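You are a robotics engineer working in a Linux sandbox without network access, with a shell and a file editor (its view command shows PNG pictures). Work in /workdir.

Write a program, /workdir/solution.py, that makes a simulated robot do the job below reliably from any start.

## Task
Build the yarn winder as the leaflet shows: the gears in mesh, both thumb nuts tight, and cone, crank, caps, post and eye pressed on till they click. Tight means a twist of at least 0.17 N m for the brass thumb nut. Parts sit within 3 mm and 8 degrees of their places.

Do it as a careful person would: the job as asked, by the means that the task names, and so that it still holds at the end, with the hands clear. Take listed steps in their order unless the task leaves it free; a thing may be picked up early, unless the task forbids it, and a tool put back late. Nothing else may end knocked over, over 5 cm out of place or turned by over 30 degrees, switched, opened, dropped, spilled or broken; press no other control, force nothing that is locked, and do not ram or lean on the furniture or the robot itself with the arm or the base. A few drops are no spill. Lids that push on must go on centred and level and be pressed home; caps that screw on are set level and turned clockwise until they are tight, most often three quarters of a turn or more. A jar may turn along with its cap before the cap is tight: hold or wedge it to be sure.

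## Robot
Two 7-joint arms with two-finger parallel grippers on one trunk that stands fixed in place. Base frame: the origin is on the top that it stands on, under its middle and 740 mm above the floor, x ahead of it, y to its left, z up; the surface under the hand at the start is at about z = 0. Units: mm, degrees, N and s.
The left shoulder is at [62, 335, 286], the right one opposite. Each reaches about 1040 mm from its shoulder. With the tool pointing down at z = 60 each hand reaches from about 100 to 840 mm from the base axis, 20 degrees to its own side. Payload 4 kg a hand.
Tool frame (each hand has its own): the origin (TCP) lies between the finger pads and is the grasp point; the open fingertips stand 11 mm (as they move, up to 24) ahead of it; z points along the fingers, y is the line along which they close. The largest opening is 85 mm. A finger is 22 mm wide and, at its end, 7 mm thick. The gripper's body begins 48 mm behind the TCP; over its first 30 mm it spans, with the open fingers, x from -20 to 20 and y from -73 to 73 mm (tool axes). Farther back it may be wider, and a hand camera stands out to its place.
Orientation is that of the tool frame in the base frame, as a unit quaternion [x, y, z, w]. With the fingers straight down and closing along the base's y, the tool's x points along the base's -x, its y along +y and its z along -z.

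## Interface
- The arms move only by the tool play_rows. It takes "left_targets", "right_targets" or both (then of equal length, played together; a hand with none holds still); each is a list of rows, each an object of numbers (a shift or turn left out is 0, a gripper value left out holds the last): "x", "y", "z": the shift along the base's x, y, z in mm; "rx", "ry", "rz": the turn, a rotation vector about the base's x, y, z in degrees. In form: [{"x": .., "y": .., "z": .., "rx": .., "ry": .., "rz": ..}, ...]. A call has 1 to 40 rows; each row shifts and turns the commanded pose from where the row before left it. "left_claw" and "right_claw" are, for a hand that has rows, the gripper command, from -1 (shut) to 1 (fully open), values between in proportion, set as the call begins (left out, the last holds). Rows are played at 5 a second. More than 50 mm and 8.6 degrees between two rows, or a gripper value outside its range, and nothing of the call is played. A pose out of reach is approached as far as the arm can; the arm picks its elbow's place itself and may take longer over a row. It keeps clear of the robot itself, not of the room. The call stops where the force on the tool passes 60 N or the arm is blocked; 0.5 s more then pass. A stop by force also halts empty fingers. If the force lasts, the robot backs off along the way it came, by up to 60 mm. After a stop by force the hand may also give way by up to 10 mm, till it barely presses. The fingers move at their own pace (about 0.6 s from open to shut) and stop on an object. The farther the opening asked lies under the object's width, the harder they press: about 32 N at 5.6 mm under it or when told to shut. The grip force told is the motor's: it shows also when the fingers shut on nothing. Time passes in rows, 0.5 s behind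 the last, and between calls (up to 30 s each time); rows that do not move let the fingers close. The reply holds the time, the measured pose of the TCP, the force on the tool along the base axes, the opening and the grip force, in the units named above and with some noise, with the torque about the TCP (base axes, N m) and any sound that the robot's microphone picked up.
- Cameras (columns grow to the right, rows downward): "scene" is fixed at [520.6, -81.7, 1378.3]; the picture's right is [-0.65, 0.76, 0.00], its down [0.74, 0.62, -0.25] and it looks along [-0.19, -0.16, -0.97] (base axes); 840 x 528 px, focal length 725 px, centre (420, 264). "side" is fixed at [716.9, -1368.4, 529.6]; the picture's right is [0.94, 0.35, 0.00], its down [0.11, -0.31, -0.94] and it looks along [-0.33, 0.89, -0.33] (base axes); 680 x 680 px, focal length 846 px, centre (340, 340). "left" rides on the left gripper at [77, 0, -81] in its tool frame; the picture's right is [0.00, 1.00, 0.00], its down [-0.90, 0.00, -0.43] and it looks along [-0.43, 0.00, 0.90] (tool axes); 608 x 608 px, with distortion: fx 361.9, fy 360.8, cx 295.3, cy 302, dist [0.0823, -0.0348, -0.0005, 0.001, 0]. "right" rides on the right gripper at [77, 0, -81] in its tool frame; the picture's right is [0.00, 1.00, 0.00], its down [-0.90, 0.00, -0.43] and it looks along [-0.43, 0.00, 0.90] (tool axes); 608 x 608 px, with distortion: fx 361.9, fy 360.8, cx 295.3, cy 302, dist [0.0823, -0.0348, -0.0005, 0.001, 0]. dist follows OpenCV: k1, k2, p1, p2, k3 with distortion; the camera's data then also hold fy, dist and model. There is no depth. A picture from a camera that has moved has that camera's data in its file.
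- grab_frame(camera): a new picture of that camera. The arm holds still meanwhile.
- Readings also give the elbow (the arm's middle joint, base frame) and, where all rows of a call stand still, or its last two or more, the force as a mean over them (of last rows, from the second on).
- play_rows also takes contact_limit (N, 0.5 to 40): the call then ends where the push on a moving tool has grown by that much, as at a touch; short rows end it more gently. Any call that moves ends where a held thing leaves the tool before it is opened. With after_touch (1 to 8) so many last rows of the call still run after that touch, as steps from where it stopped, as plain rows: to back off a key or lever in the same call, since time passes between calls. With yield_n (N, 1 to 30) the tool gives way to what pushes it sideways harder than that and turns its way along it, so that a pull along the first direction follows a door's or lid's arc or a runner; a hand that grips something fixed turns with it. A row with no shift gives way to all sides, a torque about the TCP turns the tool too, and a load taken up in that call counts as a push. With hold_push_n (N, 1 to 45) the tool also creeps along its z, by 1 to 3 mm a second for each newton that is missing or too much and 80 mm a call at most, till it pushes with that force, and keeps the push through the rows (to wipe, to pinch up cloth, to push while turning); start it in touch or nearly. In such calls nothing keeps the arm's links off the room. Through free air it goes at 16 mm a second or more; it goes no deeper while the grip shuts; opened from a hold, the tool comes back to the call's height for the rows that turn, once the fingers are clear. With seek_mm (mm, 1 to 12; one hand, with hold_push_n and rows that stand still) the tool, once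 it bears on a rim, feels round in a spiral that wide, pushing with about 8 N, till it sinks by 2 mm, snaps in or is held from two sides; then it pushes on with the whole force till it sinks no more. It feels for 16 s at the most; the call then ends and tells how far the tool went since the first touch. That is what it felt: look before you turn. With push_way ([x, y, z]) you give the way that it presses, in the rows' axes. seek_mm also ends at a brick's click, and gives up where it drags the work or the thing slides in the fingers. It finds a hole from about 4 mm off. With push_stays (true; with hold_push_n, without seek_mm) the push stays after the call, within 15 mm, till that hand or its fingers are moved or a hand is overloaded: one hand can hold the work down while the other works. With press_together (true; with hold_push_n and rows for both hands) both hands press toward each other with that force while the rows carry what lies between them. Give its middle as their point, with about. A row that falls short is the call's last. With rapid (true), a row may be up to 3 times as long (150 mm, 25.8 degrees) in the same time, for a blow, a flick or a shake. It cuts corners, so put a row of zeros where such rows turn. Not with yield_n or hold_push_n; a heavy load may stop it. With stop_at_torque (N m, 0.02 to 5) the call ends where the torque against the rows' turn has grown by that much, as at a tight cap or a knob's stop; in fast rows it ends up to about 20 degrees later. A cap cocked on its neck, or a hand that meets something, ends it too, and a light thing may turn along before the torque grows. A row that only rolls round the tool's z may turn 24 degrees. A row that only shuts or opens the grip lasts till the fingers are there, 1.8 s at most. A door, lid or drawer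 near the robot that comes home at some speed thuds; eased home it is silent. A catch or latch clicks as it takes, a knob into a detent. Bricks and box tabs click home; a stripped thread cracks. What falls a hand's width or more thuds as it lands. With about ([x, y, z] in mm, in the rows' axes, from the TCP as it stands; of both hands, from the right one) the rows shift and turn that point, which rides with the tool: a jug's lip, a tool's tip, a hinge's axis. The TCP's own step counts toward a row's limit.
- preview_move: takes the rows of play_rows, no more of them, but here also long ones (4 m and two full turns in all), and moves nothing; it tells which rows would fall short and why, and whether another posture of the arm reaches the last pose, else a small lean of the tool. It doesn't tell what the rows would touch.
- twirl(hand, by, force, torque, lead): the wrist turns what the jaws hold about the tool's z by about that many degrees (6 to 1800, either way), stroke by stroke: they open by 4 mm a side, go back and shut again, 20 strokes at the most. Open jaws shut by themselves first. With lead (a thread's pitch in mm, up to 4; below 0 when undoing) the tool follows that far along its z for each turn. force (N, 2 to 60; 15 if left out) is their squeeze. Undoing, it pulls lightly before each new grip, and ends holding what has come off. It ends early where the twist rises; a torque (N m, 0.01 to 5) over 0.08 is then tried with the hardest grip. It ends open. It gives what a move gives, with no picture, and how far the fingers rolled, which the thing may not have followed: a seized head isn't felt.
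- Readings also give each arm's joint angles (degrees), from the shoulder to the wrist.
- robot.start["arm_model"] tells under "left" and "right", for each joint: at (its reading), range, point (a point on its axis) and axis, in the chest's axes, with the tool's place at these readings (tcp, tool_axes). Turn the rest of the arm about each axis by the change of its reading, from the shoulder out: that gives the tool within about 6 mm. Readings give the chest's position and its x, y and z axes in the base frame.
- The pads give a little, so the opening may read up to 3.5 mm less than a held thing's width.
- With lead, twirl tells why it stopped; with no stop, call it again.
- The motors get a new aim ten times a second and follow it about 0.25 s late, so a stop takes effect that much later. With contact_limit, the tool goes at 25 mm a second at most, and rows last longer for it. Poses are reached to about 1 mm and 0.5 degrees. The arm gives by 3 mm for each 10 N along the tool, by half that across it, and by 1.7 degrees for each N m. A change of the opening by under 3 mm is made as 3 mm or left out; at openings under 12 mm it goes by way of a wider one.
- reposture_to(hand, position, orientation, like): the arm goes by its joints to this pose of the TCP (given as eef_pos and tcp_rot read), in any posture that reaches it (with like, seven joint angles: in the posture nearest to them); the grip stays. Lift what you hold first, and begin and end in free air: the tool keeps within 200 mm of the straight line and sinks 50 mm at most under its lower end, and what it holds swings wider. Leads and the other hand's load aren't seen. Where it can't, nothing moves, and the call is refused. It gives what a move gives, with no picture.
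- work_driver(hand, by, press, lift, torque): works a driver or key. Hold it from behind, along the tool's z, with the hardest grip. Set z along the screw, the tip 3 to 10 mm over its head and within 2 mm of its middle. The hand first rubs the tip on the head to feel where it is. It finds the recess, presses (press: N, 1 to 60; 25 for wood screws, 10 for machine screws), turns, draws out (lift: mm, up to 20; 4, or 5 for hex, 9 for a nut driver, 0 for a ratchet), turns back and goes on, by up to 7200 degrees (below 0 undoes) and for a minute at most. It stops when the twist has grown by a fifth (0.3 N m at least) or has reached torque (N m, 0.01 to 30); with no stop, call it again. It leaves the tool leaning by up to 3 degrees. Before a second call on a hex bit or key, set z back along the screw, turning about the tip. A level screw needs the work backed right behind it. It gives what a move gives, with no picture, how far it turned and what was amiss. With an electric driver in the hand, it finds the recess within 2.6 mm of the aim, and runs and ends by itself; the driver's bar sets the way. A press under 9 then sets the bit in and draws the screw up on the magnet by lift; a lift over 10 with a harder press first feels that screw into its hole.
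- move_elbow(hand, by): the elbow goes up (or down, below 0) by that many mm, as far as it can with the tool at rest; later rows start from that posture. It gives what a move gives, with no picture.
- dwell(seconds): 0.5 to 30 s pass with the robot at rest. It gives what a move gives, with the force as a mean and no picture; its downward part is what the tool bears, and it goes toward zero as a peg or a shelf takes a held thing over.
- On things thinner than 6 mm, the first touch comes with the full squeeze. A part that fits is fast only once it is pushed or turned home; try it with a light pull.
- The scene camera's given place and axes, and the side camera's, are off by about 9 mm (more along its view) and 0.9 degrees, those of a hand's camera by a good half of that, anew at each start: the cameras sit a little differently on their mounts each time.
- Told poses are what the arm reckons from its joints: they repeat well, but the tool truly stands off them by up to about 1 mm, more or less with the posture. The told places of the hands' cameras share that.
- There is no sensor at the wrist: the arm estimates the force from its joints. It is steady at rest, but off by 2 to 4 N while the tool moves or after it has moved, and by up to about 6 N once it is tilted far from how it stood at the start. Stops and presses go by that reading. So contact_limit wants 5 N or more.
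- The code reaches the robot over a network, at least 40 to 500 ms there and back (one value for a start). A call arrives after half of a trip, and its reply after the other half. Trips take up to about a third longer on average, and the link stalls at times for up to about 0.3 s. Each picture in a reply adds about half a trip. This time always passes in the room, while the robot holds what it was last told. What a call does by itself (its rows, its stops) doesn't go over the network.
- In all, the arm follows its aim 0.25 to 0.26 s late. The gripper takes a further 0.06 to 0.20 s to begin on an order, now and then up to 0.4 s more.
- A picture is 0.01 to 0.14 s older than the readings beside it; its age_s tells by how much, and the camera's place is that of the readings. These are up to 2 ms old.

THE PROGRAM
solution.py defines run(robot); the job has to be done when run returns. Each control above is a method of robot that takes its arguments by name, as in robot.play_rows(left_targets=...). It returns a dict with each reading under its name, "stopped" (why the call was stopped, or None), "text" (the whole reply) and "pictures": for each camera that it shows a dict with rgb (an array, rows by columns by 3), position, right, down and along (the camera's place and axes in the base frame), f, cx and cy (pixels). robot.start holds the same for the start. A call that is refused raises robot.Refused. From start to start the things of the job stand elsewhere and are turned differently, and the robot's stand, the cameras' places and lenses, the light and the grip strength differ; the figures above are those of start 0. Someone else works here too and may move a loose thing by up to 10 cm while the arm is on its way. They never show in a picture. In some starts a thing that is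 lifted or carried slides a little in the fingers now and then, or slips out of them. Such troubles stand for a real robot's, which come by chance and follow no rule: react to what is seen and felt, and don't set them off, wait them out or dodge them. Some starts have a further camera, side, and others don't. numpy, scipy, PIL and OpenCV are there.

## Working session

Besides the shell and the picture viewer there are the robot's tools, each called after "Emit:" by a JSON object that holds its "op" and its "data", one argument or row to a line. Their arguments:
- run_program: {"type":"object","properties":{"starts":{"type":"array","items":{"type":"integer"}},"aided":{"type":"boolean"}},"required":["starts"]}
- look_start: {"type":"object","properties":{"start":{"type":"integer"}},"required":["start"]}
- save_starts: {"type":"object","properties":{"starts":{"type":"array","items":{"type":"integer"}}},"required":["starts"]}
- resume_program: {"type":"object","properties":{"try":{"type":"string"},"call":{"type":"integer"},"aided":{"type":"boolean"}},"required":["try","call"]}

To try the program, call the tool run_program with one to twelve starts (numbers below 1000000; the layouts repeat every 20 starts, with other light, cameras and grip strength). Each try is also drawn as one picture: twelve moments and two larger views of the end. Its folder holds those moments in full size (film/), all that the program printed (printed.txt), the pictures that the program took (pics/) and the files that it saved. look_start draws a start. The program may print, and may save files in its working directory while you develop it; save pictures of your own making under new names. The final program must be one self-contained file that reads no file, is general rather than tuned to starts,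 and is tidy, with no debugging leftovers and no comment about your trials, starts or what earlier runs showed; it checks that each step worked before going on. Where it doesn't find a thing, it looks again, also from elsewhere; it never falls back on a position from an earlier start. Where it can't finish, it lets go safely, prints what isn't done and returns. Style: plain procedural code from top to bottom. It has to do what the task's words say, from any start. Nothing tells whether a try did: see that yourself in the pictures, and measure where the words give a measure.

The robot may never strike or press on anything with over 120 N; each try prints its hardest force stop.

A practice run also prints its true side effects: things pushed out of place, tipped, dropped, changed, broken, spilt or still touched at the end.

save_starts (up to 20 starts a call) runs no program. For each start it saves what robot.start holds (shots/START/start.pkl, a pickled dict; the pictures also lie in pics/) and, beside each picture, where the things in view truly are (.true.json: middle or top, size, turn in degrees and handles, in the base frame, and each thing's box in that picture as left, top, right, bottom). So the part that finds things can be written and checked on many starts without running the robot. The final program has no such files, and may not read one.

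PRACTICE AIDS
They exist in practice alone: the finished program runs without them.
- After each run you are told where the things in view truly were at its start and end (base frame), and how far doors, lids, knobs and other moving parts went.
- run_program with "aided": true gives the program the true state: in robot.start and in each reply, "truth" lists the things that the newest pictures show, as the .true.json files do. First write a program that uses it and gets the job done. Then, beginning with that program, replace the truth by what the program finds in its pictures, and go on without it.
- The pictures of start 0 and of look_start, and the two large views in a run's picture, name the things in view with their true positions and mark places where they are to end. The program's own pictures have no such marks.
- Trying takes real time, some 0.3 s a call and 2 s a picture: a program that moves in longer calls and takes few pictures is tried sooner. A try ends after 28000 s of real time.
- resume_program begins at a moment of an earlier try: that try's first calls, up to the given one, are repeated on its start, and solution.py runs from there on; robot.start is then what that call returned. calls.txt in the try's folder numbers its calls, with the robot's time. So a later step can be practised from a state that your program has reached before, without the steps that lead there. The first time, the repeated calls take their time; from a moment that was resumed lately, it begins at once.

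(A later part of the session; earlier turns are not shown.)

```bash
cd /workdir && cat src/f_find.py src/f_parts.py
```

```text
# ---------------------------------------------------------------- finding the base and the room

def purple(view):
    return (view.lab[..., 1] - view.lab[..., 2] > 30) & (view.clear > 0)


def spot_base(view):
    """Lays the base's outline over the purple that a view shows. Returns how well it is filled, and its pose."""
    ground = np.stack(np.meshgrid(np.arange(-100, 900, 4), np.arange(-800, 800, 4), [12]), axis=-1)[:, :, 0]
    pixels = project(view, ground)
    cover = sample(np.float32(purple(view)), pixels) * in_sight(view, pixels)
    patch = np.stack(np.meshgrid(np.arange(-136, 137, 4), np.arange(-136, 137, 4), [0]), axis=-1)[:, :, 0]
    best = (0, 0, (0, 0))
    for yaw in range(-180, 0, 3):
        outside = np.max(np.abs(apply(spin(-yaw), patch)[..., :2]) - (110, 40), axis=-1)
        kernel = (outside <= 0) * 1.0 - (np.abs(outside - 14) < 6)
        fill = cv2.filter2D(np.float32(cover), -1, np.float32(kernel / np.sum(outside <= 0)))
        best = max(best, (fill.max(), yaw, np.unravel_index(fill.argmax(), fill.shape)))
    return best[0], pose(ground[best[2]] * (1, 1, 0)) @ spin(best[1])


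def find_base():
    """The rough pose of the base. Where the arms hide it, they draw back and all cameras look."""
    best = spot_base(world.first_views["scene"])
    for radius, yaw in ((330, 180), (330, 90), (330, 270), (480, 180)):
        if best[0] > 0.75:
            break
        for hand in HANDS:
            foot = world.arms[hand].shoulder * (1, 1, 0)
            follow_route(hand, pose(foot) @ spin(heading(tool(hand)[:3, 3] - foot)) @ pointing((radius, 0, 380), yaw), None)
        best = max([best] + [spot_base(photograph(name)) for name in ("scene", *HANDS)], key=lambda found: found[0])
    log("base spotted", best[0], fmt(best[1]))  #D
    if best[0] < 0.45:
        raise Setback("the base was not found")
    return best[1]


def lay_out_room():
    """Places the wall, and for now the leaflet, by the base."""
    world.room = world.base.T
    world.wall = np.r_[-world.room[:3, 1], world.room[:3, 1] @ world.room[:3, 3] + 340]
    world.leaflet.T = world.room @ pose((0, 160, 0))
    note_room()


def view_from(hand, T):
    """A stand-in for the view that a hand's camera would have at tool pose T."""
    first = world.first_views[hand]
    return Record(**{**vars(first), "told": T @ inv(first.tool) @ first.told})


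def look_down(target, height, worth, hands=HANDS):
    """Takes a picture of a place on the table from the viewpoint that is worth most. None if there is no way."""
    cloud, options = obstacles(), []
    for hand, yaw, tilt in itertools.product(hands, range(0, 360, 30), (20, 0, -25, -45)):
        T = pointing((0, 0, height), yaw, tilt)
        T = pose(target * (1, 1, 0) - on_level(view_from(hand, T), [(304, 225)], 0)[0]) @ T
        cost = effort(hand, [T, raised(T, 50)], 85, cloud, 25) + 30 * (hand != world.last_hand)
        if cost < np.inf:
            options.append((worth(view_from(hand, T)) * np.exp(-cost / 250), hand, T))
    for _, hand, T in sorted(options, key=lambda option: -option[0])[:4]:
        if travel(hand, T, 85):
            return photograph(hand)
    return None


def fit_base(views, spread):
    """Fits the base and the camera's mount together, first by colour and then by edges. Returns the score."""
    for view in views:
        view.outline = cv2.GaussianBlur(np.float32(purple(view)) * 60, (0, 0), 1)[..., None]
    start = world.base.T
    spread = (spread, spread, 0.1, 0, 0, spread / 4)
    T = fit_thing(world.base, views, spread, reaches=(30, 20, 12, 8, 4), calibrate=True, layer="outline")[0]
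    world.base.T, score = fit_thing(world.base, views, spread, T, reaches=(4, 3, 2, 1.5, 1.5), calibrate=True)
    log("fit base", views[0].name, len(views), step_between(start, world.base.T), world.mounts[views[0].name], "%.2f" % score)  #D
    return score


def novelty(view, earlier_views):
    return min([norm(step_between(view.told, earlier.told)[3:]) for earlier in earlier_views] + [110])


def calibrate(hand, base_known):
    """Finds how a hand's camera sits on its mount, from views of the base taken from different sides."""
    views = []

    def worth(view):
        corners = in_sight(view, project(view, apply(world.base.T, SHAPES["base"].hulls[0])), 25)
        return (0.05 + corners.mean()) * novelty(view, views)

    for count in range(6):
        view = look_down(world.base.T[:3, 3], 135, worth, [hand])
        if view is None:
            break
        fill, T = spot_base(view)
        log("calib view", hand, fmt(view.tool), "fill %.2f" % fill, step_between(world.base.T, T))  #D
        if fill > 0.75 and norm(T[:3, 3] - world.base.T[:3, 3]) > 35:
            views, base_known = [], False
        if fill > 0.75 and not base_known:
            world.base.T = T
        views.append(view)
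        if len(views) >= 3:
            world.mounts.pop(hand, None)
            if fit_base(views, 0.3 if base_known else 10) > 0.4:
                for v in views: keep("calib", v, None, 304, 1)  #D
                return views
    raise Setback(f"the {hand} camera could not be checked on the base")


def find_leaflet(views):
    """Tries the leaflet's outline and panels at all likely places, and fits the best."""
    scores, start = 0, world.room @ pose((0, 165, 0))
    shifts = np.array(list(itertools.product(range(-72, 73, 4), range(-32, 33, 4), [0])))
    for view in views:
        points = visible_edges(view, [Record(kind="leaflet", T=start)], [])[0][::4]
        light = view.lab[..., 0]
        lines = np.minimum(np.hypot(cv2.Sobel(light, -1, 1, 0), cv2.Sobel(light, -1, 0, 1)), 25) * view.clear
        lines = cv2.GaussianBlur(lines, (0, 0), 1.5) - cv2.GaussianBlur(lines, (0, 0), 6)
        if len(points):
            pixels = [project(view, apply(start @ spin(yaw) @ inv(start), points) + shifts[:, None] @ start[:3, :3].T)
                      for yaw in range(-4, 5)]
            scores = scores + np.array([np.sum(sample(lines, p) * in_sight(view, p), axis=1) for p in pixels])
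    yaw, shift = np.unravel_index(np.argmax(scores), np.shape(scores))
    start = start @ pose(shifts[shift], (0, 0, yaw - 4))
    world.leaflet.T, score = fit_thing(world.leaflet, views, (4, 4, 0.1, 0, 0, 1), start, reaches=(4, 2, 1.5))
    log("leaflet", fmt(inv(world.room) @ start), fmt(inv(world.room) @ world.leaflet.T), "%.2f" % score)  #D
    note_room()


def set_up(robot):
    """Gets to know the arms, the cameras and the room. Returns the pictures taken on the way."""
    vars(world).update(robot=robot, now=robot.start, mounts={}, things=[], barred=[], clicks=0, last_hand=None,
                       last_seen=None, setbacks=0, winder_lost=False, odds_of_a_fall=0.6, wall=np.array([-1, 0, 0, 2000]), built={})
    world.calls, world.shots = 0, []  #D
    world.arms = {hand: read_arm(robot.start, hand) for hand in HANDS}
    world.first_views = {name: make_view(name, robot.start["pictures"][name]) for name in ("scene", *HANDS)}
    add_thing("pole", np.eye(4))
    for hand in HANDS:
        add_thing("foot", pose(world.arms[hand].shoulder * (1, 1, 0)))
    note_room()
    world.base = world.built["base"] = add_thing("base", find_base())
    world.leaflet = add_thing("leaflet", np.eye(4))
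    lay_out_room()
    first, second = sorted(HANDS, key=lambda hand: abs(norm(world.arms[hand].shoulder - world.base.T[:3, 3]) - 520))
    views = calibrate(first, False)
    lay_out_room()
    views += calibrate(second, True)
    find_leaflet(views)
    return views
# ---------------------------------------------------------------- finding the parts

COLOURS = {"bush": "brass", "nut": "brass", "pinion": "blue", "platter": "blue", "drive gear": "green",
           "green cap": "green", "eye": "green", "crank": "purple", "spacer": "black", "end cap": "black",
           "double gear": "white", "cone": "white", "grip": "white", "bridge": "grey", "post": "grey"}
HIDDEN_TURNS = {"pinion": range(-72, 73, 36), "double gear": range(-90, 90, 9), "drive gear": range(-80, 81, 20),
                "post": range(-45, 45, 15), "bridge": (0, 180)}
TABLE = np.stack(np.meshgrid(np.arange(-575, 576, 25), np.arange(-425, 326, 25), [6]), axis=-1)[:, :, 0]


def lying(kind, roll=0, tilt=90):
    """The pose in which a part comes to rest when it is tipped so that its side at heading roll rises."""
    shape, T = SHAPES[kind], pose(turn=(0, -tilt, 0)) @ spin(-roll)
    for _ in range(3):
        hull = cv2.convexHull(np.float32(apply(T, shape.corners)[:, [0, 2]]))[:, 0]
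        after = np.roll(hull, -1, axis=0)
        weight_at = apply(T, shape.centroid)[0]
        under = (hull[:, 0] <= weight_at) != (after[:, 0] <= weight_at)
        run = (after - hull)[under][np.argmin((hull + after)[under, 1])]
        T = pose(turn=(0, wrap(heading(run), 180), 0)) @ T
    return raised(T, -apply(T, shape.corners)[:, 2].min())


def attitudes(kind):
    """The ways in which a part may rest on the table."""
    if kind == "bridge":
        return [np.eye(4), pose((0, 0, 12))]
    result = [np.eye(4)] + [lying(kind, roll) for roll in {"crank": (97.4, -97.4), "eye": (0, 90)}.get(kind, (0,))]
    return result + [lying(kind, 0, 180)] * (kind in ("bush", "nut", "double gear", "platter", "green cap", "crank", "end cap"))


def is_round(kind, T):
    return kind not in (*HIDDEN_TURNS, "crank", "eye") and abs(T[2, 2]) > 0.97


def unlike_ground(tone, sure, possible, tolerance):
    """Which pixels are unlike the mat, or the wood, around them."""
    if sure.sum() < 400:
        return np.ones_like(sure)
    usual = ground = np.median(tone[sure], axis=0)
    for slack in (2.2, 1.2, 1):
        alike = possible & (norm((tone - ground) / tolerance, axis=2) < slack)
        sums = cv2.resize(np.dstack([tone * alike[..., None], np.float32(alike)]), None, fx=1 / 8, fy=1 / 8, interpolation=cv2.INTER_AREA)
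        sums = cv2.resize(cv2.GaussianBlur(sums, (0, 0), 3.5), tone.shape[1::-1])
        ground = (sums[..., :3] + 0.003 * usual) / (sums[..., 3:] + 0.003)
    return ~possible | (norm((tone - ground) / tolerance, axis=2) > 1)


def is_loose(thing):
    return thing.kind in COLOURS and not thing.hand and all(thing is not built for built in world.built.values())


def loose_parts(kind=None):
    return [thing for thing in world.things if is_loose(thing) and kind in (None, thing.kind)]


def blank_out(view, things):
    """Leaves known things out of the search in a view."""
    hulls = [apply(thing.T, hull) for thing in things for hull in SHAPES[thing.kind].hulls]
    if hulls:
        view.open &= cv2.erode(paint(view, np.ones_like(view.clear), hulls, 0), np.ones((9, 9)), borderValue=0) > 0
        view.masks = {colour: mask * view.open for colour, mask in view.masks.items()}


def sort_pixels(view):
    """Notes where a view shows open table, and what stands out from it there, by colour."""
    smooth = cv2.GaussianBlur(np.float32(cv2.medianBlur(view.rgb, 5)), (0, 0), 0.7)
    tone = np.log(smooth + 8) @ np.float32([[1 / 3, 1, -0.5], [1 / 3, 0, 1], [1 / 3, -1, -0.5]])
    coarse = np.stack(np.meshgrid(*[np.arange(3.5, size, 8) for size in view.size]), axis=-1)
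    ground = apply(inv(world.room), on_level(view, coarse, 0)).reshape(*coarse.shape[:2], 3)
    x, y, _ = cv2.split(cv2.resize(ground, view.size))
    view.open, view.masks = (view.clear > 0) & (np.abs(x) < 585) & (y > -430) & (y < 350), {}
    blank_out(view, all_but(*loose_parts()))
    off_mat = np.maximum(np.abs(x) - 400, np.abs(y) - 150)
    odd = view.open & unlike_ground(tone, view.open & (off_mat < -25), view.open & (off_mat < 40), (0.25, 0.05, 0.05))
    odd &= unlike_ground(tone, view.open & (off_mat > 25), view.open & (off_mat > -40), (0.3, 0.15, 0.07))
    light, warm, green = cv2.split(tone)
    tint = np.select([green < -0.15, warm < -0.35, green - warm / 2 > 0.12, (warm > 0.6) | (green > 0.12)], [1, 2, 3, 4])
    plain = tint == 0
    masks = {"purple": tint == 1, "blue": tint == 2, "green": tint == 3, "brass": (tint == 4) | plain & (light > 5.35),
             "white": plain & (light > 4.3), "grey": plain, "black": plain & (light < 4.85)}
    for colour, mask in masks.items():
        view.masks[colour] = cv2.morphologyEx(np.uint8(odd & mask), cv2.MORPH_OPEN, np.ones((3, 3)))


def match_outline(view, kind, T, reach):
    """Slides a part's outline over the pixels of its colour. Returns the best fit, the share in sight and the pose."""
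    shape = SHAPES[kind]
    pixels = project(view, apply(T, shape.corners))
    corner = np.floor(pixels.min(axis=0)).astype(int) - 8
    size = (pixels.max(axis=0) + 9 - corner).astype(int)
    if size.max() > 700 or np.any(corner > view.size) or np.any(corner + size < 0):
        return 0, 0, T
    inside = paint(view, np.zeros(size[::-1], np.uint8), [apply(T, hull) for hull in shape.hulls], 1, corner)
    ring = cv2.dilate(inside, np.ones((12, 12))) - cv2.dilate(inside, np.ones((4, 4)))
    shifts = np.linspace(-reach, reach, min(reach + 1, 13)).round().astype(int)
    shares = []
    for zone in (inside, ring):
        rows, columns = np.unravel_index(np.resize(np.flatnonzero(zone), 1 + zone.sum())[::1 + zone.sum() // 150], zone.shape)
        at = (np.clip(rows + corner[1] + shifts[:, None, None], 0, view.size[1] - 1),
              np.clip(columns + corner[0] + shifts[:, None], 0, view.size[0] - 1))
        shares += [view.masks[COLOURS[kind]][at].mean(axis=2), view.open[at].mean(axis=2) + 0.01]
    fit, share = shares[0] / shares[1] - shares[2] / shares[3], shares[1]
    row, column = np.unravel_index(np.argmax(fit * np.sqrt(share)), fit.shape)
    middle = apply(T, shape.middle)
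    moved = on_level(view, project(view, middle) + shifts[[column, row]], middle[2])[0]
    return fit[row, column], share[row, column], pose(moved - middle) @ T


def turned_about_middle(kind, T, angle):
    middle = apply(T, SHAPES[kind].middle)
    return pose(middle) @ spin(angle) @ pose(-middle) @ T


def settle(kind, T, views, reaches=(6, 3, 2, 1.5)):
    """Fits a part that rests on the table to the edges in the views. Returns its pose and the score."""
    spread = (3, 3, 0.3, 0, 0, 0 if is_round(kind, T) else 8)
    frame = pose(apply(T, SHAPES[kind].middle))
    motion, score = fit_edges([Record(kind=kind, T=T)], views, spread, reaches, frame, all_but(*loose_parts()))
    return motion @ T, score


def settle_at_any_turn(kind, T, views):
    """The same, for parts whose outline says little about the way they are turned."""
    T, score = settle(kind, T, views)
    if kind not in HIDDEN_TURNS or abs(T[2, 2]) < 0.97:
        return T, score
    fits = [settle(kind, turned_about_middle(kind, T, angle), views, (3, 2, 1.5)) for angle in HIDDEN_TURNS[kind]]
    return max(fits, key=lambda fit: fit[1])


def guesses(view, kind):
    """Yields the poses in which a part of this kind would explain a patch of its colour."""
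    shape = SHAPES[kind]
    _, _, patches, centres = cv2.connectedComponentsWithStats(view.masks[COLOURS[kind]])
    for (_, _, width, height, area), centre in zip(patches[1:], centres[1:]):
        scale = view.lens[0, 0] / norm(on_level(view, centre, 10)[0] - camera(view)[:3, 3])
        extents = np.sort(np.ptp(shape.corners, axis=0)) * scale
        if scale < 0.55 or not 0.3 * extents[0] * extents[1] < area < 10 * extents[1] * extents[2]:
            continue
        for attitude in attitudes(kind):
            middle = apply(attitude, shape.middle)
            T = pose(on_level(view, centre, middle[2])[0] - middle) @ attitude
            any_turn = is_round(kind, T) or kind in HIDDEN_TURNS and kind != "bridge" and abs(T[2, 2]) > 0.97
            reach = int(max(width, height) // 3 + 3)
            for turns in ([0], [0]) if any_turn else (range(0, 360, 24), (-8, 0, 8), (-3, 0, 3)):
                matches = [match_outline(view, kind, turned_about_middle(kind, T, turn), reach) for turn in turns]
                fit, share, T = max(matches, key=lambda match: match[0] * np.sqrt(match[1]))
                reach = max(reach // 3, 3)
            if fit > 0.5 and share > 0.55:
                yield T


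def weigh(guess, view):
    """Adds what a view says for or against a guess, weighted by how well it shows that place."""
    fit, share, T = match_outline(view, guess.kind, guess.T, 4)
    distance = norm(guess.T[:3, 3] - camera(view)[:3, 3])
    if share > 0.5 and distance < 650:
        weight = (share * min(330 / distance, 1.2)) ** 2
        guess.evidence += weight * fit * max(settle(guess.kind, start, [view], (3, 2, 1.5))[1] for start in (T, guess.T)) if fit > 0.3 else 0
        guess.weight += weight
        guess.views += [view] * int(fit > 0.3)
    usual = lean(guess.T) < 10 or guess.kind in ("cone", "crank", "eye")
    guess.rank = guess.evidence / (guess.weight + 0.3) * (1 if usual else world.odds_of_a_fall)


def missing_kinds():
    kinds = [step.kind for step in STEPS]
    return [kind for kind in COLOURS if kinds.count(kind) > sum(thing.kind == kind for thing in world.things)]


def overlap(first, second):
    clouds = [apply(thing.T, SHAPES[thing.kind].cloud) for thing in (first, second)]
    return cdist(*clouds).min() < 2.5 or norm(clouds[0].mean(axis=0) - clouds[1].mean(axis=0)) < 15


def add_guesses(pool, view, views):
    """Weighs the guesses so far against a new view, and adds those that it suggests."""
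    sort_pixels(view)
    blank_out(view, loose_parts())
    views.append(view)
    for guess in pool:
        weigh(guess, view)
    for kind in missing_kinds():
        for T in guesses(view, kind):
            T, score = settle(kind, T, [view])
            if score > 0.2 or kind in HIDDEN_TURNS and score > 0.12:
                pool.append(Record(kind=kind, T=settle_at_any_turn(kind, T, [view])[0], evidence=0, weight=0, views=[]))
                for each in views:
                    weigh(pool[-1], each)


def accept_guesses(pool, views, least_rank):
    """Puts the parts on the map that are sure enough. Returns the guesses that are still open."""
    undecided = []
    for guess in sorted(pool, key=lambda guess: -guess.rank):
        if guess.rank < 0.08 or guess.kind not in missing_kinds() or any(overlap(guess, part) for part in loose_parts()):
            continue
        rivals = [other.rank for other in pool if other.kind != guess.kind and norm(other.T[:2, 3] - guess.T[:2, 3]) < 20]
        needed = least_rank * (0.75 if COLOURS[guess.kind] == "grey" else 1.3 if is_round(guess.kind, guess.T) else 1)
        if guess.rank < max(needed, 1.25 * max(rivals, default=0)):
            undecided.append(guess)
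            continue
        nearest = sorted(guess.views, key=lambda view: norm(guess.T[:3, 3] - view.told[:3, 3]))[:3]
        new = [add_thing(guess.kind, settle_at_any_turn(guess.kind, guess.T, nearest)[0])]
        log("found", guess.kind, fmt(new[0].T), "rank %.2f weight %.1f" % (guess.rank, guess.weight))  #D
        if guess.kind == "bridge" and guess.T[2, 3] > 6:
            new.append(add_thing("rest", raised(new[0].T, -new[0].T[2, 3])))
        for view in views:
            blank_out(view, new)
    return undecided


def shown(view):
    """How well a view shows each place of the table, from 0 to 1."""
    points, eye = apply(world.room, TABLE.reshape(-1, 3)), camera(view)[:3, 3]
    quality = np.clip((700 - norm(points - eye, axis=1)) / 300, 0, 1) * in_sight(view, project(view, points), 25)
    for thing in world.things:
        if SHAPES[thing.kind].radius > 150:
            back, index = inv(thing.T), np.flatnonzero(quality)
            quality[index[hidden(SHAPES[thing.kind], apply(back, eye), apply(back, points[index]))]] = 0
    return quality.reshape(TABLE.shape[:2])


def around(point, radius):
    """Weights for the places of the table, which fall off with the distance from a point."""
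    return np.exp(-(norm(TABLE - apply(inv(world.room), point * (1, 1, 0)), axis=2) / radius) ** 2)


def search(first_views=()):
    """Looks over the table till all parts are on the map: first where one was lost, then farther and farther out."""
    x, y = TABLE[..., 0], TABLE[..., 1]
    wanted = np.clip((540 - np.abs(x)) / 80, 0.1, 1) * np.clip((380 - np.abs(y + 40)) / 80, 0.1, 1)
    wanted *= (np.abs(x) > 200) | (y < 170)
    if world.last_seen is not None:
        wanted = 0.02 * wanted + 0.2 * around(world.last_seen, 300) + around(world.last_seen, 110)
    pool, views, fresh, patience = [], [], list(first_views), np.ones_like(wanted)
    for count in range(30):
        for view in fresh:
            wanted *= 1 - 0.8 * shown(view)
            add_guesses(pool, view, views)
            pool = accept_guesses(pool, views, 0.5 if view is not fresh[-1] else 0.3 if count < 14 else 0.2)
        if not missing_kinds():
            return
        doubts = sum((guess.rank * around(guess.T[:3, 3], 35) * patience for guess in pool[:3]), 0 * wanted)
        closer = count > 1 and count % 2 == 0 and doubts.max() > 0.13
        focus = doubts if closer else wanted
        dense = cv2.GaussianBlur(focus, (0, 0), 1 if closer else 2.5, borderType=cv2.BORDER_CONSTANT)
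        target = apply(world.room, TABLE[np.unravel_index(dense.argmax(), dense.shape)])
        view = look_down(target, 160 if closer else 250, lambda view: np.sum(focus * shown(view)))
        patience *= 1 - 0.6 * around(target, 60) * closer
        log("search", count, missing_kinds(), target.round(), [(g.kind, round(g.rank, 2)) for g in pool[:3]])  #D
        wanted *= 1 - 0.5 * around(target, 90)
        fresh = [view] if view else []
    raise Setback("not found: " + ", ".join(missing_kinds()))


def look_at_loose_part(part, view):
    """Measures where a part stands, from close by, and notes the parts around it that are gone."""
    sort_pixels(view)
    for thing in loose_parts():
        fit, share, _ = match_outline(view, thing.kind, thing.T, 8)
        if thing is not part and world.setbacks < 2 and share > 0.9 and fit < 0.15 and norm(thing.T[:3, 3] - view.told[:3, 3]) < 300:
            log("gone?", thing.kind, fmt(thing.T), fit, share)  #D
            lose(thing)
    fit, share, shifted = match_outline(view, part.kind, part.T, 24)
    T, score = max([settle(part.kind, start, [view], (8, 5, 3, 2, 1.5)) for start in (part.T, shifted)], key=lambda fit: fit[1])
    T, score = settle_at_any_turn(part.kind, T, [view])
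    log("look", part.kind, step_between(part.T, T), "fit %.2f share %.2f score %.2f" % (fit, share, score))  #D
    if score < 0.2 or score < 0.35 and fit < 0.35:
        keep("miss_" + part.kind, view, part.T[:3, 3], 200, 2)  #D
        lose(part)
    part.T = T
    if missing_kinds():
        raise Setback(f"the {missing_kinds()[0]} is not where it was")
```

```bash
cd /workdir && cat src/b_shapes.py src/c_vision.py; cat mk.py pr.sh
```

```text
# ---------------------------------------------------------------- shapes of the parts

def rectangle(a, b, corner=0.0):
    if not corner:
        return np.array([[a, -b], [a, b], [-a, b], [-a, -b]], float)
    half = np.array([[a, corner - b], [a, b - corner], [a - corner, b], [corner - a, b]], float)
    return np.vstack([half, -half])


def loft(*levels, x=0.0, y=0.0):
    """A convex solid from (outline, height) levels; a single level is a mark on a face."""
    return np.array([np.c_[outline, np.full(len(outline), z)] for outline, z in levels]) + (x, y, 0)


def lathe(*levels, x=0.0, sides=24):
    angle = np.arange(sides) * 2 * np.pi / sides
    circle = np.c_[np.cos(angle), np.sin(angle)] * (1 + 2.5 / sides ** 2)
    return loft(*[(circle * radius, z) for radius, z in levels], x=x)


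def rod(radius, low, high, chamfer=0.0, x=0.0):
    if not chamfer:
        return lathe((radius, low), (radius, high), x=x, sides=32)
    return lathe((radius, low), (radius, high - 1.5 * chamfer), (radius - chamfer, high), x=x)


def prism(outline, low, high):
    return loft((outline, low), (outline, high))


def peg(half, low, high, chamfer, x=0.0, y=0.0):
    side, top = rectangle(half, half), rectangle(half - chamfer, half - chamfer)
    return loft((side, low), (side, high - 2 * chamfer), (top, high), x=x, y=y)


def toothed(count, root, tip, low, high, phase=0):
    middle = root + 0.55 * (tip - root)
    tooth = np.array([[root - 1, -1.6], [middle, -1.4], [tip, -0.6], [tip, 0.6], [middle, 1.4], [root - 1, 1.6]])
    teeth = [apply(spin(phase + 360 * i / count), prism(tooth, low, high)) for i in range(count)]
    return [rod(root, low, high)] + teeth


def hole(radius, z, x=0.0):
    return lathe((radius, z), x=x)


def underside(mark):
    return mark[:, ::-1]


def skin(solid, spacing):
    """Points all over the sides of a solid."""
    rings = np.vstack([np.linspace(a, b, int(norm(b - a, axis=1).max() / spacing) + 2) for a, b in zip(solid, solid[1:])])
    after = np.roll(rings, -1, axis=1)
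    return np.linspace(rings, after, int(norm(after - rings, axis=2).max() / spacing) + 2).reshape(-1, 3)


def make_shape(solids, marks=()):
    """Points along all edges with the faces beside them, and the planes that bound each solid."""
    edges, planes = [], []
    for index, piece in enumerate([*solids, *marks]):
        after = np.roll(piece, -1, axis=1)
        centre = piece[-1].mean(axis=0)
        top = np.broadcast_to(unit(np.cross(piece[-1] - centre, after[-1] - centre).sum(axis=0)), piece[:1].shape)
        if len(piece) == 1:
            edges += [(a, b, top[0, 0], top[0, 0], True, -1) for a, b in zip(piece[0], after[0])]
            continue
        side = unit(np.cross(after[:-1] - piece[:-1], piece[1:] - piece[:-1]))
        faces = np.concatenate([-top, side, top])
        rims, ribs = (piece, after, faces[:-1], faces[1:]), (piece[:-1], piece[1:], np.roll(side, 1, axis=1), side)
        for group, blunt in ((rims, 0.82), (ribs, 0.6)):
            edges += [(a, b, m, n, m @ n < blunt, index) for a, b, m, n in zip(*[g.reshape(-1, 3) for g in group])]
        normals = np.vstack([side.reshape(-1, 3), -top[0, 0], top[0, 0]])
        anchors = np.vstack([piece[:-1].reshape(-1, 3), piece[0, 0], piece[-1, 0]])
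        planes.append(np.c_[normals, -np.sum(normals * anchors, axis=1)])
    a, b, face1, face2, sharp, owner = map(np.array, zip(*edges))
    counts = np.maximum(np.round(norm(b - a, axis=1) / 1.5), 1).astype(int)
    edge = np.repeat(np.arange(len(a)), counts)
    points = a[edge] + (b - a)[edge] * np.concatenate([(np.arange(n) + 0.5) / n for n in counts])[:, None]
    corners = np.vstack([solid.reshape(-1, 3) for solid in solids])
    middle = (corners.min(axis=0) + corners.max(axis=0)) / 2
    radius = norm(corners - middle, axis=1).max()
    spacing = np.clip(radius / 12, 4, 10)
    cloud = np.vstack([corners, points] + [skin(solid, spacing) for solid in solids])
    cloud = cloud[np.unique(np.round(cloud / spacing), axis=0, return_index=True)[1]]
    volumes = [np.ptp(solid, axis=(0, 1)).prod() for solid in solids]
    hulls = [skin(solid, 15) if radius > 150 else solid.reshape(-1, 3) for solid in solids]
    return Record(hulls=hulls, corners=corners, points=points, along=unit(b - a)[edge], face1=face1[edge],
                  face2=face2[edge], sharp=sharp[edge], owner=owner[edge], planes=np.vstack(planes),
                  first_plane=np.cumsum([0] + [len(p) for p in planes[:-1]]), cloud=cloud, middle=middle, radius=radius,
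                  centroid=np.average([solid.mean(axis=(0, 1)) for solid in solids], axis=0, weights=volumes))


AXLES = (-31, 8, 50)
STUDS = (-62, 92)
POST_PEG = (-94, 22)
CRANK_PIN = 34
CRANK_OUTLINE = np.array([[42.9, -3.8], [42.9, 3.8], [39, 8.2], [-5.4, 14], [-12.9, 8.1], [-12.9, -8.1],
                          [-5.4, -14], [39, -8.2]])
EYE_RING = pose((0, 0, 22.8), (0, 90, 0))
SHEET = pose((0, 2.1, 3.7), (-29.5, 0, 0))
PANELS = [apply(SHEET @ pose((80.9 * (column - 2), 0, 51.7 + 87.9 * row), (90, 0, 0)), loft((rectangle(40.45, 43.95), 0)))
          for column in range(5) for row in range(3) if (column + row) % 2 == 0]
SHAPES = {
    "base": make_shape([prism(rectangle(110, 40, 9), 2.4, 14), peg(4.9, 14, 28.5, 0.7, *POST_PEG)]
                       + [rod(3.9, 14, 44, 0.7, x) for x in AXLES] + [rod(2.85, 14, 66, 0.5, x) for x in STUDS]),
    "bush": make_shape([rod(9.8, 0, 2.4), rod(6.3, 2.4, 26.8)], [hole(4.1, 26.8), underside(hole(4.3, 0))]),
    "pinion": make_shape(toothed(10, 11.8, 17.4, 0, 9.7, 18) + [rod(10, 9.7, 54.2), peg(5.85, 54.2, 65, 1.25)],
                         [underside(hole(6.8, 0))]),
    "double gear": make_shape(toothed(16, 20.75, 26.35, 0, 9.8) + toothed(10, 11.7, 17.4, 9.8, 20.9, 18)
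                              + [rod(9.9, 20.9, 37, 1.3)], [underside(hole(6.8, 0))]),
    "drive gear": make_shape(toothed(18, 23.8, 29.3, 11.4, 21) + [rod(10, 0, 54.2), peg(5.85, 54.2, 65, 1.25)],
                             [underside(hole(6.8, 0))]),
    "spacer": make_shape([rod(7.9, 0, 32)], [hole(3.3, 32), underside(hole(3.3, 0))]),
    "bridge": make_shape([prism(rectangle(90, 16, 6), 0, 8)],
                         [hole(3.65, 8, x - 15) for x in STUDS] + [hole(10.6, 8, x - 15) for x in AXLES]),
    "nut": make_shape([rod(7, 0, 4), rod(12.5, 4, 14)], [hole(2.95, 14), underside(hole(2.95, 0))]),
    "platter": make_shape([rod(27.9, 0, 10.6), rod(11.9, 10.6, 26.8, 1.35)]),
    "cone": make_shape([lathe((21, 0), (14, 69.7), sides=32), rod(4.9, 69.7, 77.7, 1)], [underside(hole(12.2, 0))]),
    "green cap": make_shape([lathe((13.4, 0), (13.4, 12.1), (7, 14), sides=32)], [underside(hole(5.2, 0))]),
    "crank": make_shape([prism(CRANK_OUTLINE, 0, 13), rod(3.86, 13, 44.9, 1, CRANK_PIN)],
                        [loft((rectangle(6.35, 6.35), 13)), underside(loft((rectangle(6.35, 6.35), 0)))]),
    "grip": make_shape([rod(9.9, 0, 24)], [hole(4.25, 24), underside(hole(4.25, 0))]),
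    "end cap": make_shape([lathe((8, 0), (8, 9.6), (5, 12.7))], [underside(hole(4.1, 0))]),
    "post": make_shape([prism(rectangle(10, 10, 2.6), 0, 19.6), prism(rectangle(6.9, 6.9, 2.1), 19.6, 91.7),
                        peg(3.7, 91.7, 101, 0.8)], [underside(loft((rectangle(5.2, 5.2), 0)))]),
    "eye": make_shape([prism(rectangle(7, 7), 0, 14.6), apply(EYE_RING, lathe((8.5, -2.3), (8.5, 2.3)))],
                      [apply(EYE_RING, hole(4, 2.3)), apply(EYE_RING, underside(hole(4, -2.3))),
                       underside(loft((rectangle(4, 4), 0)))]),
    "square": make_shape([rod(10, 45, 54.2), peg(5.85, 54.2, 65, 1.25)]),
    "leaflet": make_shape([apply(SHEET, prism(rectangle(211.5, 1.5) + (0, 1.5), 0, 300)),
                           prism(rectangle(211.5, 94) + (0, 101), 0, 2),
                           loft((rectangle(125, 60) + (0, 90), 2), (rectangle(125, 2) + (0, 108), 175))], PANELS),
    "rest": make_shape([prism(rectangle(4, 25) + (x, 0), 0, 12) for x in (-45, 45)] + [prism(rectangle(45, 3), 0, 4)]),
    "pole": make_shape([rod(50, 0, 45), rod(36, 45, 88), prism(rectangle(100, 28) - (20, 0), 88, 110),
                        rod(18, 110, 900) - np.array([0, 240])[:, None, None] * (1, 0, 0)]),
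    "foot": make_shape([rod(53, 0, 200), lathe((53, 200), (72, 240), (72, 345))]),
}
# ---------------------------------------------------------------- measuring in pictures

def make_view(name, picture):
    axes = np.stack([picture["right"], picture["down"], picture["along"]], axis=1)
    told = pose(picture["position"], Rotation.from_matrix(axes).as_rotvec(degrees=True))
    smooth = cv2.GaussianBlur(picture["rgb"].astype(np.float32) / 255, (0, 0), 0.6)
    lens = np.array([[picture["f"], 0, picture["cx"]], [0, picture.get("fy", picture["f"]), picture["cy"]], [0, 0, 1]])
    view = Record(name=name, told=told, lens=lens, dist=np.array(picture.get("dist", np.zeros(5)), float),
                  rgb=picture["rgb"], lab=cv2.cvtColor(smooth, cv2.COLOR_RGB2Lab), size=np.array(smooth.shape[1::-1]),
                  clear=np.ones(smooth.shape[:2], np.uint8))
    if name in HANDS:
        view.tool, view.opening = tool(name), opening(name)
        mask_fingers(view)
    return view


def photograph(name):
    reply = world.robot.grab_frame(camera=name)
    view = make_view(name, reply["pictures"][name])
    note_shot(view, reply)  #D
    return view


def camera(view, mount=None):
    """The camera's pose, corrected for the way it sits on its mount."""
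    mount = world.mounts.get(view.name, np.zeros(6)) if mount is None else mount
    return view.told @ pose(mount[:3], mount[3:])


def project(view, points, mount=None):
    local = apply(inv(camera(view, mount)), points)
    flat = local[..., :2] / np.maximum(local[..., 2:], 5)
    k1, k2, p1, p2, k3 = view.dist
    r = np.minimum(np.sum(flat ** 2, axis=-1, keepdims=True), 2)
    gain = 1 + r * (k1 + r * (k2 + r * k3)) + 2 * np.clip(flat, -1.5, 1.5) @ [[p2], [p1]]
    return (flat * gain + r * (p2, p1)) * np.diag(view.lens)[:2] + view.lens[:2, 2]


def on_level(view, pixels, height):
    """Where the rays through these pixels meet a level plane."""
    C = camera(view)
    flat = cv2.undistortPoints(np.array(pixels, float).reshape(-1, 1, 2), view.lens, view.dist)[:, 0]
    rays = np.c_[flat, np.ones(len(flat))] @ C[:3, :3].T
    return C[:3, 3] + rays * (height - C[2, 3]) / np.minimum(rays[:, 2:], -0.02)


def paint(view, image, solids, value, corner=0):
    """Draws convex clouds of points into an image that begins at a corner pixel of the view."""
    points, C = np.vstack(solids), camera(view)
    pixels = np.round((project(view, points) - corner) * 8).astype(np.int32)
    ahead, ends = (points - C[:3, 3]) @ C[:3, 2] > 5, np.cumsum([len(solid) for solid in solids])[:-1]
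    for outline, kept in zip(np.split(pixels, ends), np.split(ahead, ends)):
        if kept.sum() > 2:
            cv2.fillConvexPoly(image, cv2.convexHull(outline[kept]), value, shift=3)
    return image


def mask_fingers(view):
    signs = np.array(list(itertools.product((-1, 1), repeat=3)))
    boxes = finger_boxes(view.opening) + [box((-22, 22), (-80, 80), (-90, -55))]
    solids = [apply(view.tool, each[:3] + signs * each[3:6]) for each in boxes]
    view.clear = cv2.erode(paint(view, np.ones_like(view.clear), solids, 0), np.ones((5, 5)))


def sample(image, pixels):
    pixels = np.float32(pixels)
    values = cv2.remap(image, pixels.reshape(len(pixels), -1, 2), None, cv2.INTER_LINEAR, borderMode=cv2.BORDER_REPLICATE)
    return values.reshape(pixels.shape[:-1] + image.shape[2:])


def in_sight(view, pixels, border=6):
    inside = np.all((pixels > border) & (pixels < view.size - border), axis=-1)
    index = np.clip(np.round(pixels).astype(int), 0, view.size - 1)
    return inside & (view.clear[index[..., 1], index[..., 0]] > 0)


def hidden(shape, eye, points, owner=None):
    """Which points lie behind a solid of the shape, seen from the eye (all in the shape's frame)."""
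    rays = unit(points - eye)
    offset = shape.middle - eye
    near = np.flatnonzero(norm(np.cross(rays, offset), axis=1) < shape.radius)
    result = np.zeros(len(points), bool)
    if len(near):
        at_point = points[near] @ shape.planes[:, :3].T + shape.planes[:, 3] + 0.15
        change = shape.planes[:, :3] @ eye + shape.planes[:, 3] + 0.15 - at_point
        crossing = -at_point / np.where(np.abs(change) < 1e-9, 1e-9, change)
        enters = np.maximum.reduceat(np.where(change < 0, crossing, 0), shape.first_plane, axis=1)
        leaves = np.minimum.reduceat(np.where(change < 0, 1, crossing), shape.first_plane, axis=1)
        hit = np.maximum(enters, 0) < np.minimum(leaves, 1)
        if owner is not None:
            hit &= owner[near, None] != np.arange(hit.shape[1])
        result[near] = hit.any(axis=1)
    return result


def visible_edges(view, things, others):
    """The points on the things' edges that the view should show: also their pixels, normals and foreshortening."""
    eye = camera(view)[:3, 3]
    points, along = [], []
    for thing in things:
        shape, local_eye = SHAPES[thing.kind], apply(inv(thing.T), eye)
        sight = local_eye - shape.points
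        front1, front2 = np.sum(shape.face1 * sight, axis=1) > 0, np.sum(shape.face2 * sight, axis=1) > 0
        index = np.flatnonzero((front1 != front2) | (front1 & shape.sharp))
        index = index[in_sight(view, project(view, apply(thing.T, shape.points[index])))]
        index = index[~hidden(shape, local_eye, shape.points[index], shape.owner[index])]
        for other in [*things, *others]:
            if other is not thing and len(index):
                back = inv(other.T)
                index = index[~hidden(SHAPES[other.kind], apply(back, eye), apply(back @ thing.T, shape.points[index]))]
        points.append(apply(thing.T, shape.points[index]))
        along.append(shape.along[index] @ thing.T[:3, :3].T)
    points, along = np.vstack(points), np.vstack(along)
    pixels = project(view, points)
    tangent = unit(project(view, points + 0.5 * along) - pixels)
    return points, pixels, tangent[:, ::-1] * (1, -1), norm(np.cross(along, unit(points - eye)), axis=1)


def nearest_edges(image, pixels, normals, reach):
    """For each pixel: how far along its normal an edge lies in the image, and how clear that edge is."""
    steps = np.arange(-reach - 1, reach + 1.1, 0.5)
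    across = pixels[:, None] + steps[:, None] * normals[:, None]
    profile = sum(sample(image, across + k * normals[:, None, ::-1] * (1, -1)) for k in (-1, 0, 1)) / 3
    slope = norm(profile[:, 2:] - profile[:, :-2], axis=2)
    inner = slope[:, 1:-1]
    peak = (inner >= slope[:, 2:]) & (inner >= slope[:, :-2])
    best = np.argmax(peak * inner / (inner + 6) * np.exp(-(steps[2:-2] / reach) ** 2), axis=1)
    rows = np.arange(len(best))
    before, top, after = (slope[rows, best + i] for i in range(3))
    offset = steps[best + 2] + 0.25 * (before - after) / np.minimum(before - 2 * top + after, -1e-6)
    return np.clip(offset, -reach - 1, reach + 1), peak[rows, best] * top ** 2 / (top ** 2 + 9)


def fit_edges(things, views, spread, reaches=(5, 3, 2, 1.5), frame=None, others=(), calibrate=False, layer="lab"):
    """Finds the motion that lays the things' edges on those of the pictures, and a score from 0 to 1.

    spread: how far they may be off, in shifts and turns along the axes of frame (level axes if left out).
    With calibrate, the mount of the views' camera is corrected as well.
    """
    frame = pose(things[0].T[:3, 3]) if frame is None else frame
    name = views[0].name
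    first_mount = world.mounts.get(name, np.zeros(6))
    spread = np.r_[spread, np.array([5, 5, 5, 0.6, 0.6, 0.6]) * calibrate]
    free = np.flatnonzero(spread)
    x = np.zeros(12)
    score = 0.0

    def motion(x):
        return frame @ pose(x[:3], x[3:6]) @ inv(frame)

    def misses(x):
        mount = first_mount + x[6:] if calibrate else None
        return np.concatenate([np.sum((project(view, apply(motion(x), points), mount) - found) * normals, axis=1)
                               for view, points, found, normals in seen])

    for reach in reaches:
        seen, weights = [], []
        moved = [Record(kind=thing.kind, T=motion(x) @ thing.T) for thing in things]
        for view in views:
            points, pixels, normals, length = visible_edges(view, moved, others)
            if len(points) >= 8:
                offset, weight = nearest_edges(getattr(view, layer), pixels, normals, reach)
                seen.append((view, apply(inv(motion(x)), points), pixels + normals * offset[:, None], normals))
                weights.append([weight * length, length])
        if not seen:
            return np.eye(4), 0.0
        clarity, length = np.hstack(weights)
        miss = misses(x)
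        slopes = np.stack([(misses(x + 0.01 * np.eye(12)[i]) - miss) / 0.01 for i in free], axis=1)
        prior = 1 / spread[free] ** 2
        change = np.zeros(len(free))
        for width in (1, 0.6, 0.4, 0.3):
            weight = clarity / (1 + ((miss + slopes @ change) / (width * reach)) ** 2) ** 2
            change = -np.linalg.solve(slopes.T @ (slopes * weight[:, None]) + np.diag(prior),
                                      slopes.T @ (weight * miss) + prior * x[free])
        x[free] += change
        score = np.sum(clarity * np.exp(-(miss + slopes @ change) ** 2)) / length.sum()
        if calibrate:
            world.mounts[name] = first_mount + x[6:]
    return motion(x), score


def all_but(*things):
    return [thing for thing in world.things if all(thing is not skipped for skipped in things)]


def fit_thing(thing, views, spread, start=None, **options):
    """The pose of one thing in the pictures, and its score."""
    start = thing.T if start is None else start
    motion, score = fit_edges([Record(kind=thing.kind, T=start)], views, spread, others=all_but(thing), **options)
    return motion @ start, score
import sys,glob,re
# usage: mk.py [final] [extra files...]
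final='final' in sys.argv
extra=[a for a in sys.argv[1:] if a.endswith('.py')]
out=sys.argv[sys.argv.index('-o')+1] if '-o' in sys.argv else 'solution.py'
extra=[e for e in extra if e!=out]
parts=[open(f).read().strip('\n') for f in sorted(glob.glob('src/*.py'))]
s='\n\n\n'.join(parts)+'\n'
if final:
    s=''.join(l for l in s.splitlines(True) if not l.rstrip().endswith('#D')).replace('Refused as e:','Refused:')
else:
    s+='\n\n'+open('dev/debug.py').read()+''.join('\n\n'+open(e).read() for e in extra)
compile(s,out,'exec');open(out,'w').write(s);print(out,len(s.splitlines()),'lines')
#!/bin/bash
sed -e 's/; the commanded pose[^|]*//g' -e 's/[a-z]* joints allow a turn[^]]*]//' -e 's/the force on the tool changed by as much as was asked/TOUCH/' runs/$1*/log.txt | sed -E "s/row ([0-9]+)(, [0-9]+)+/row \1../" | grep -v "stopped: play_rows stopped in row .*TOUCH" | cut -c1-${W:-240}
```

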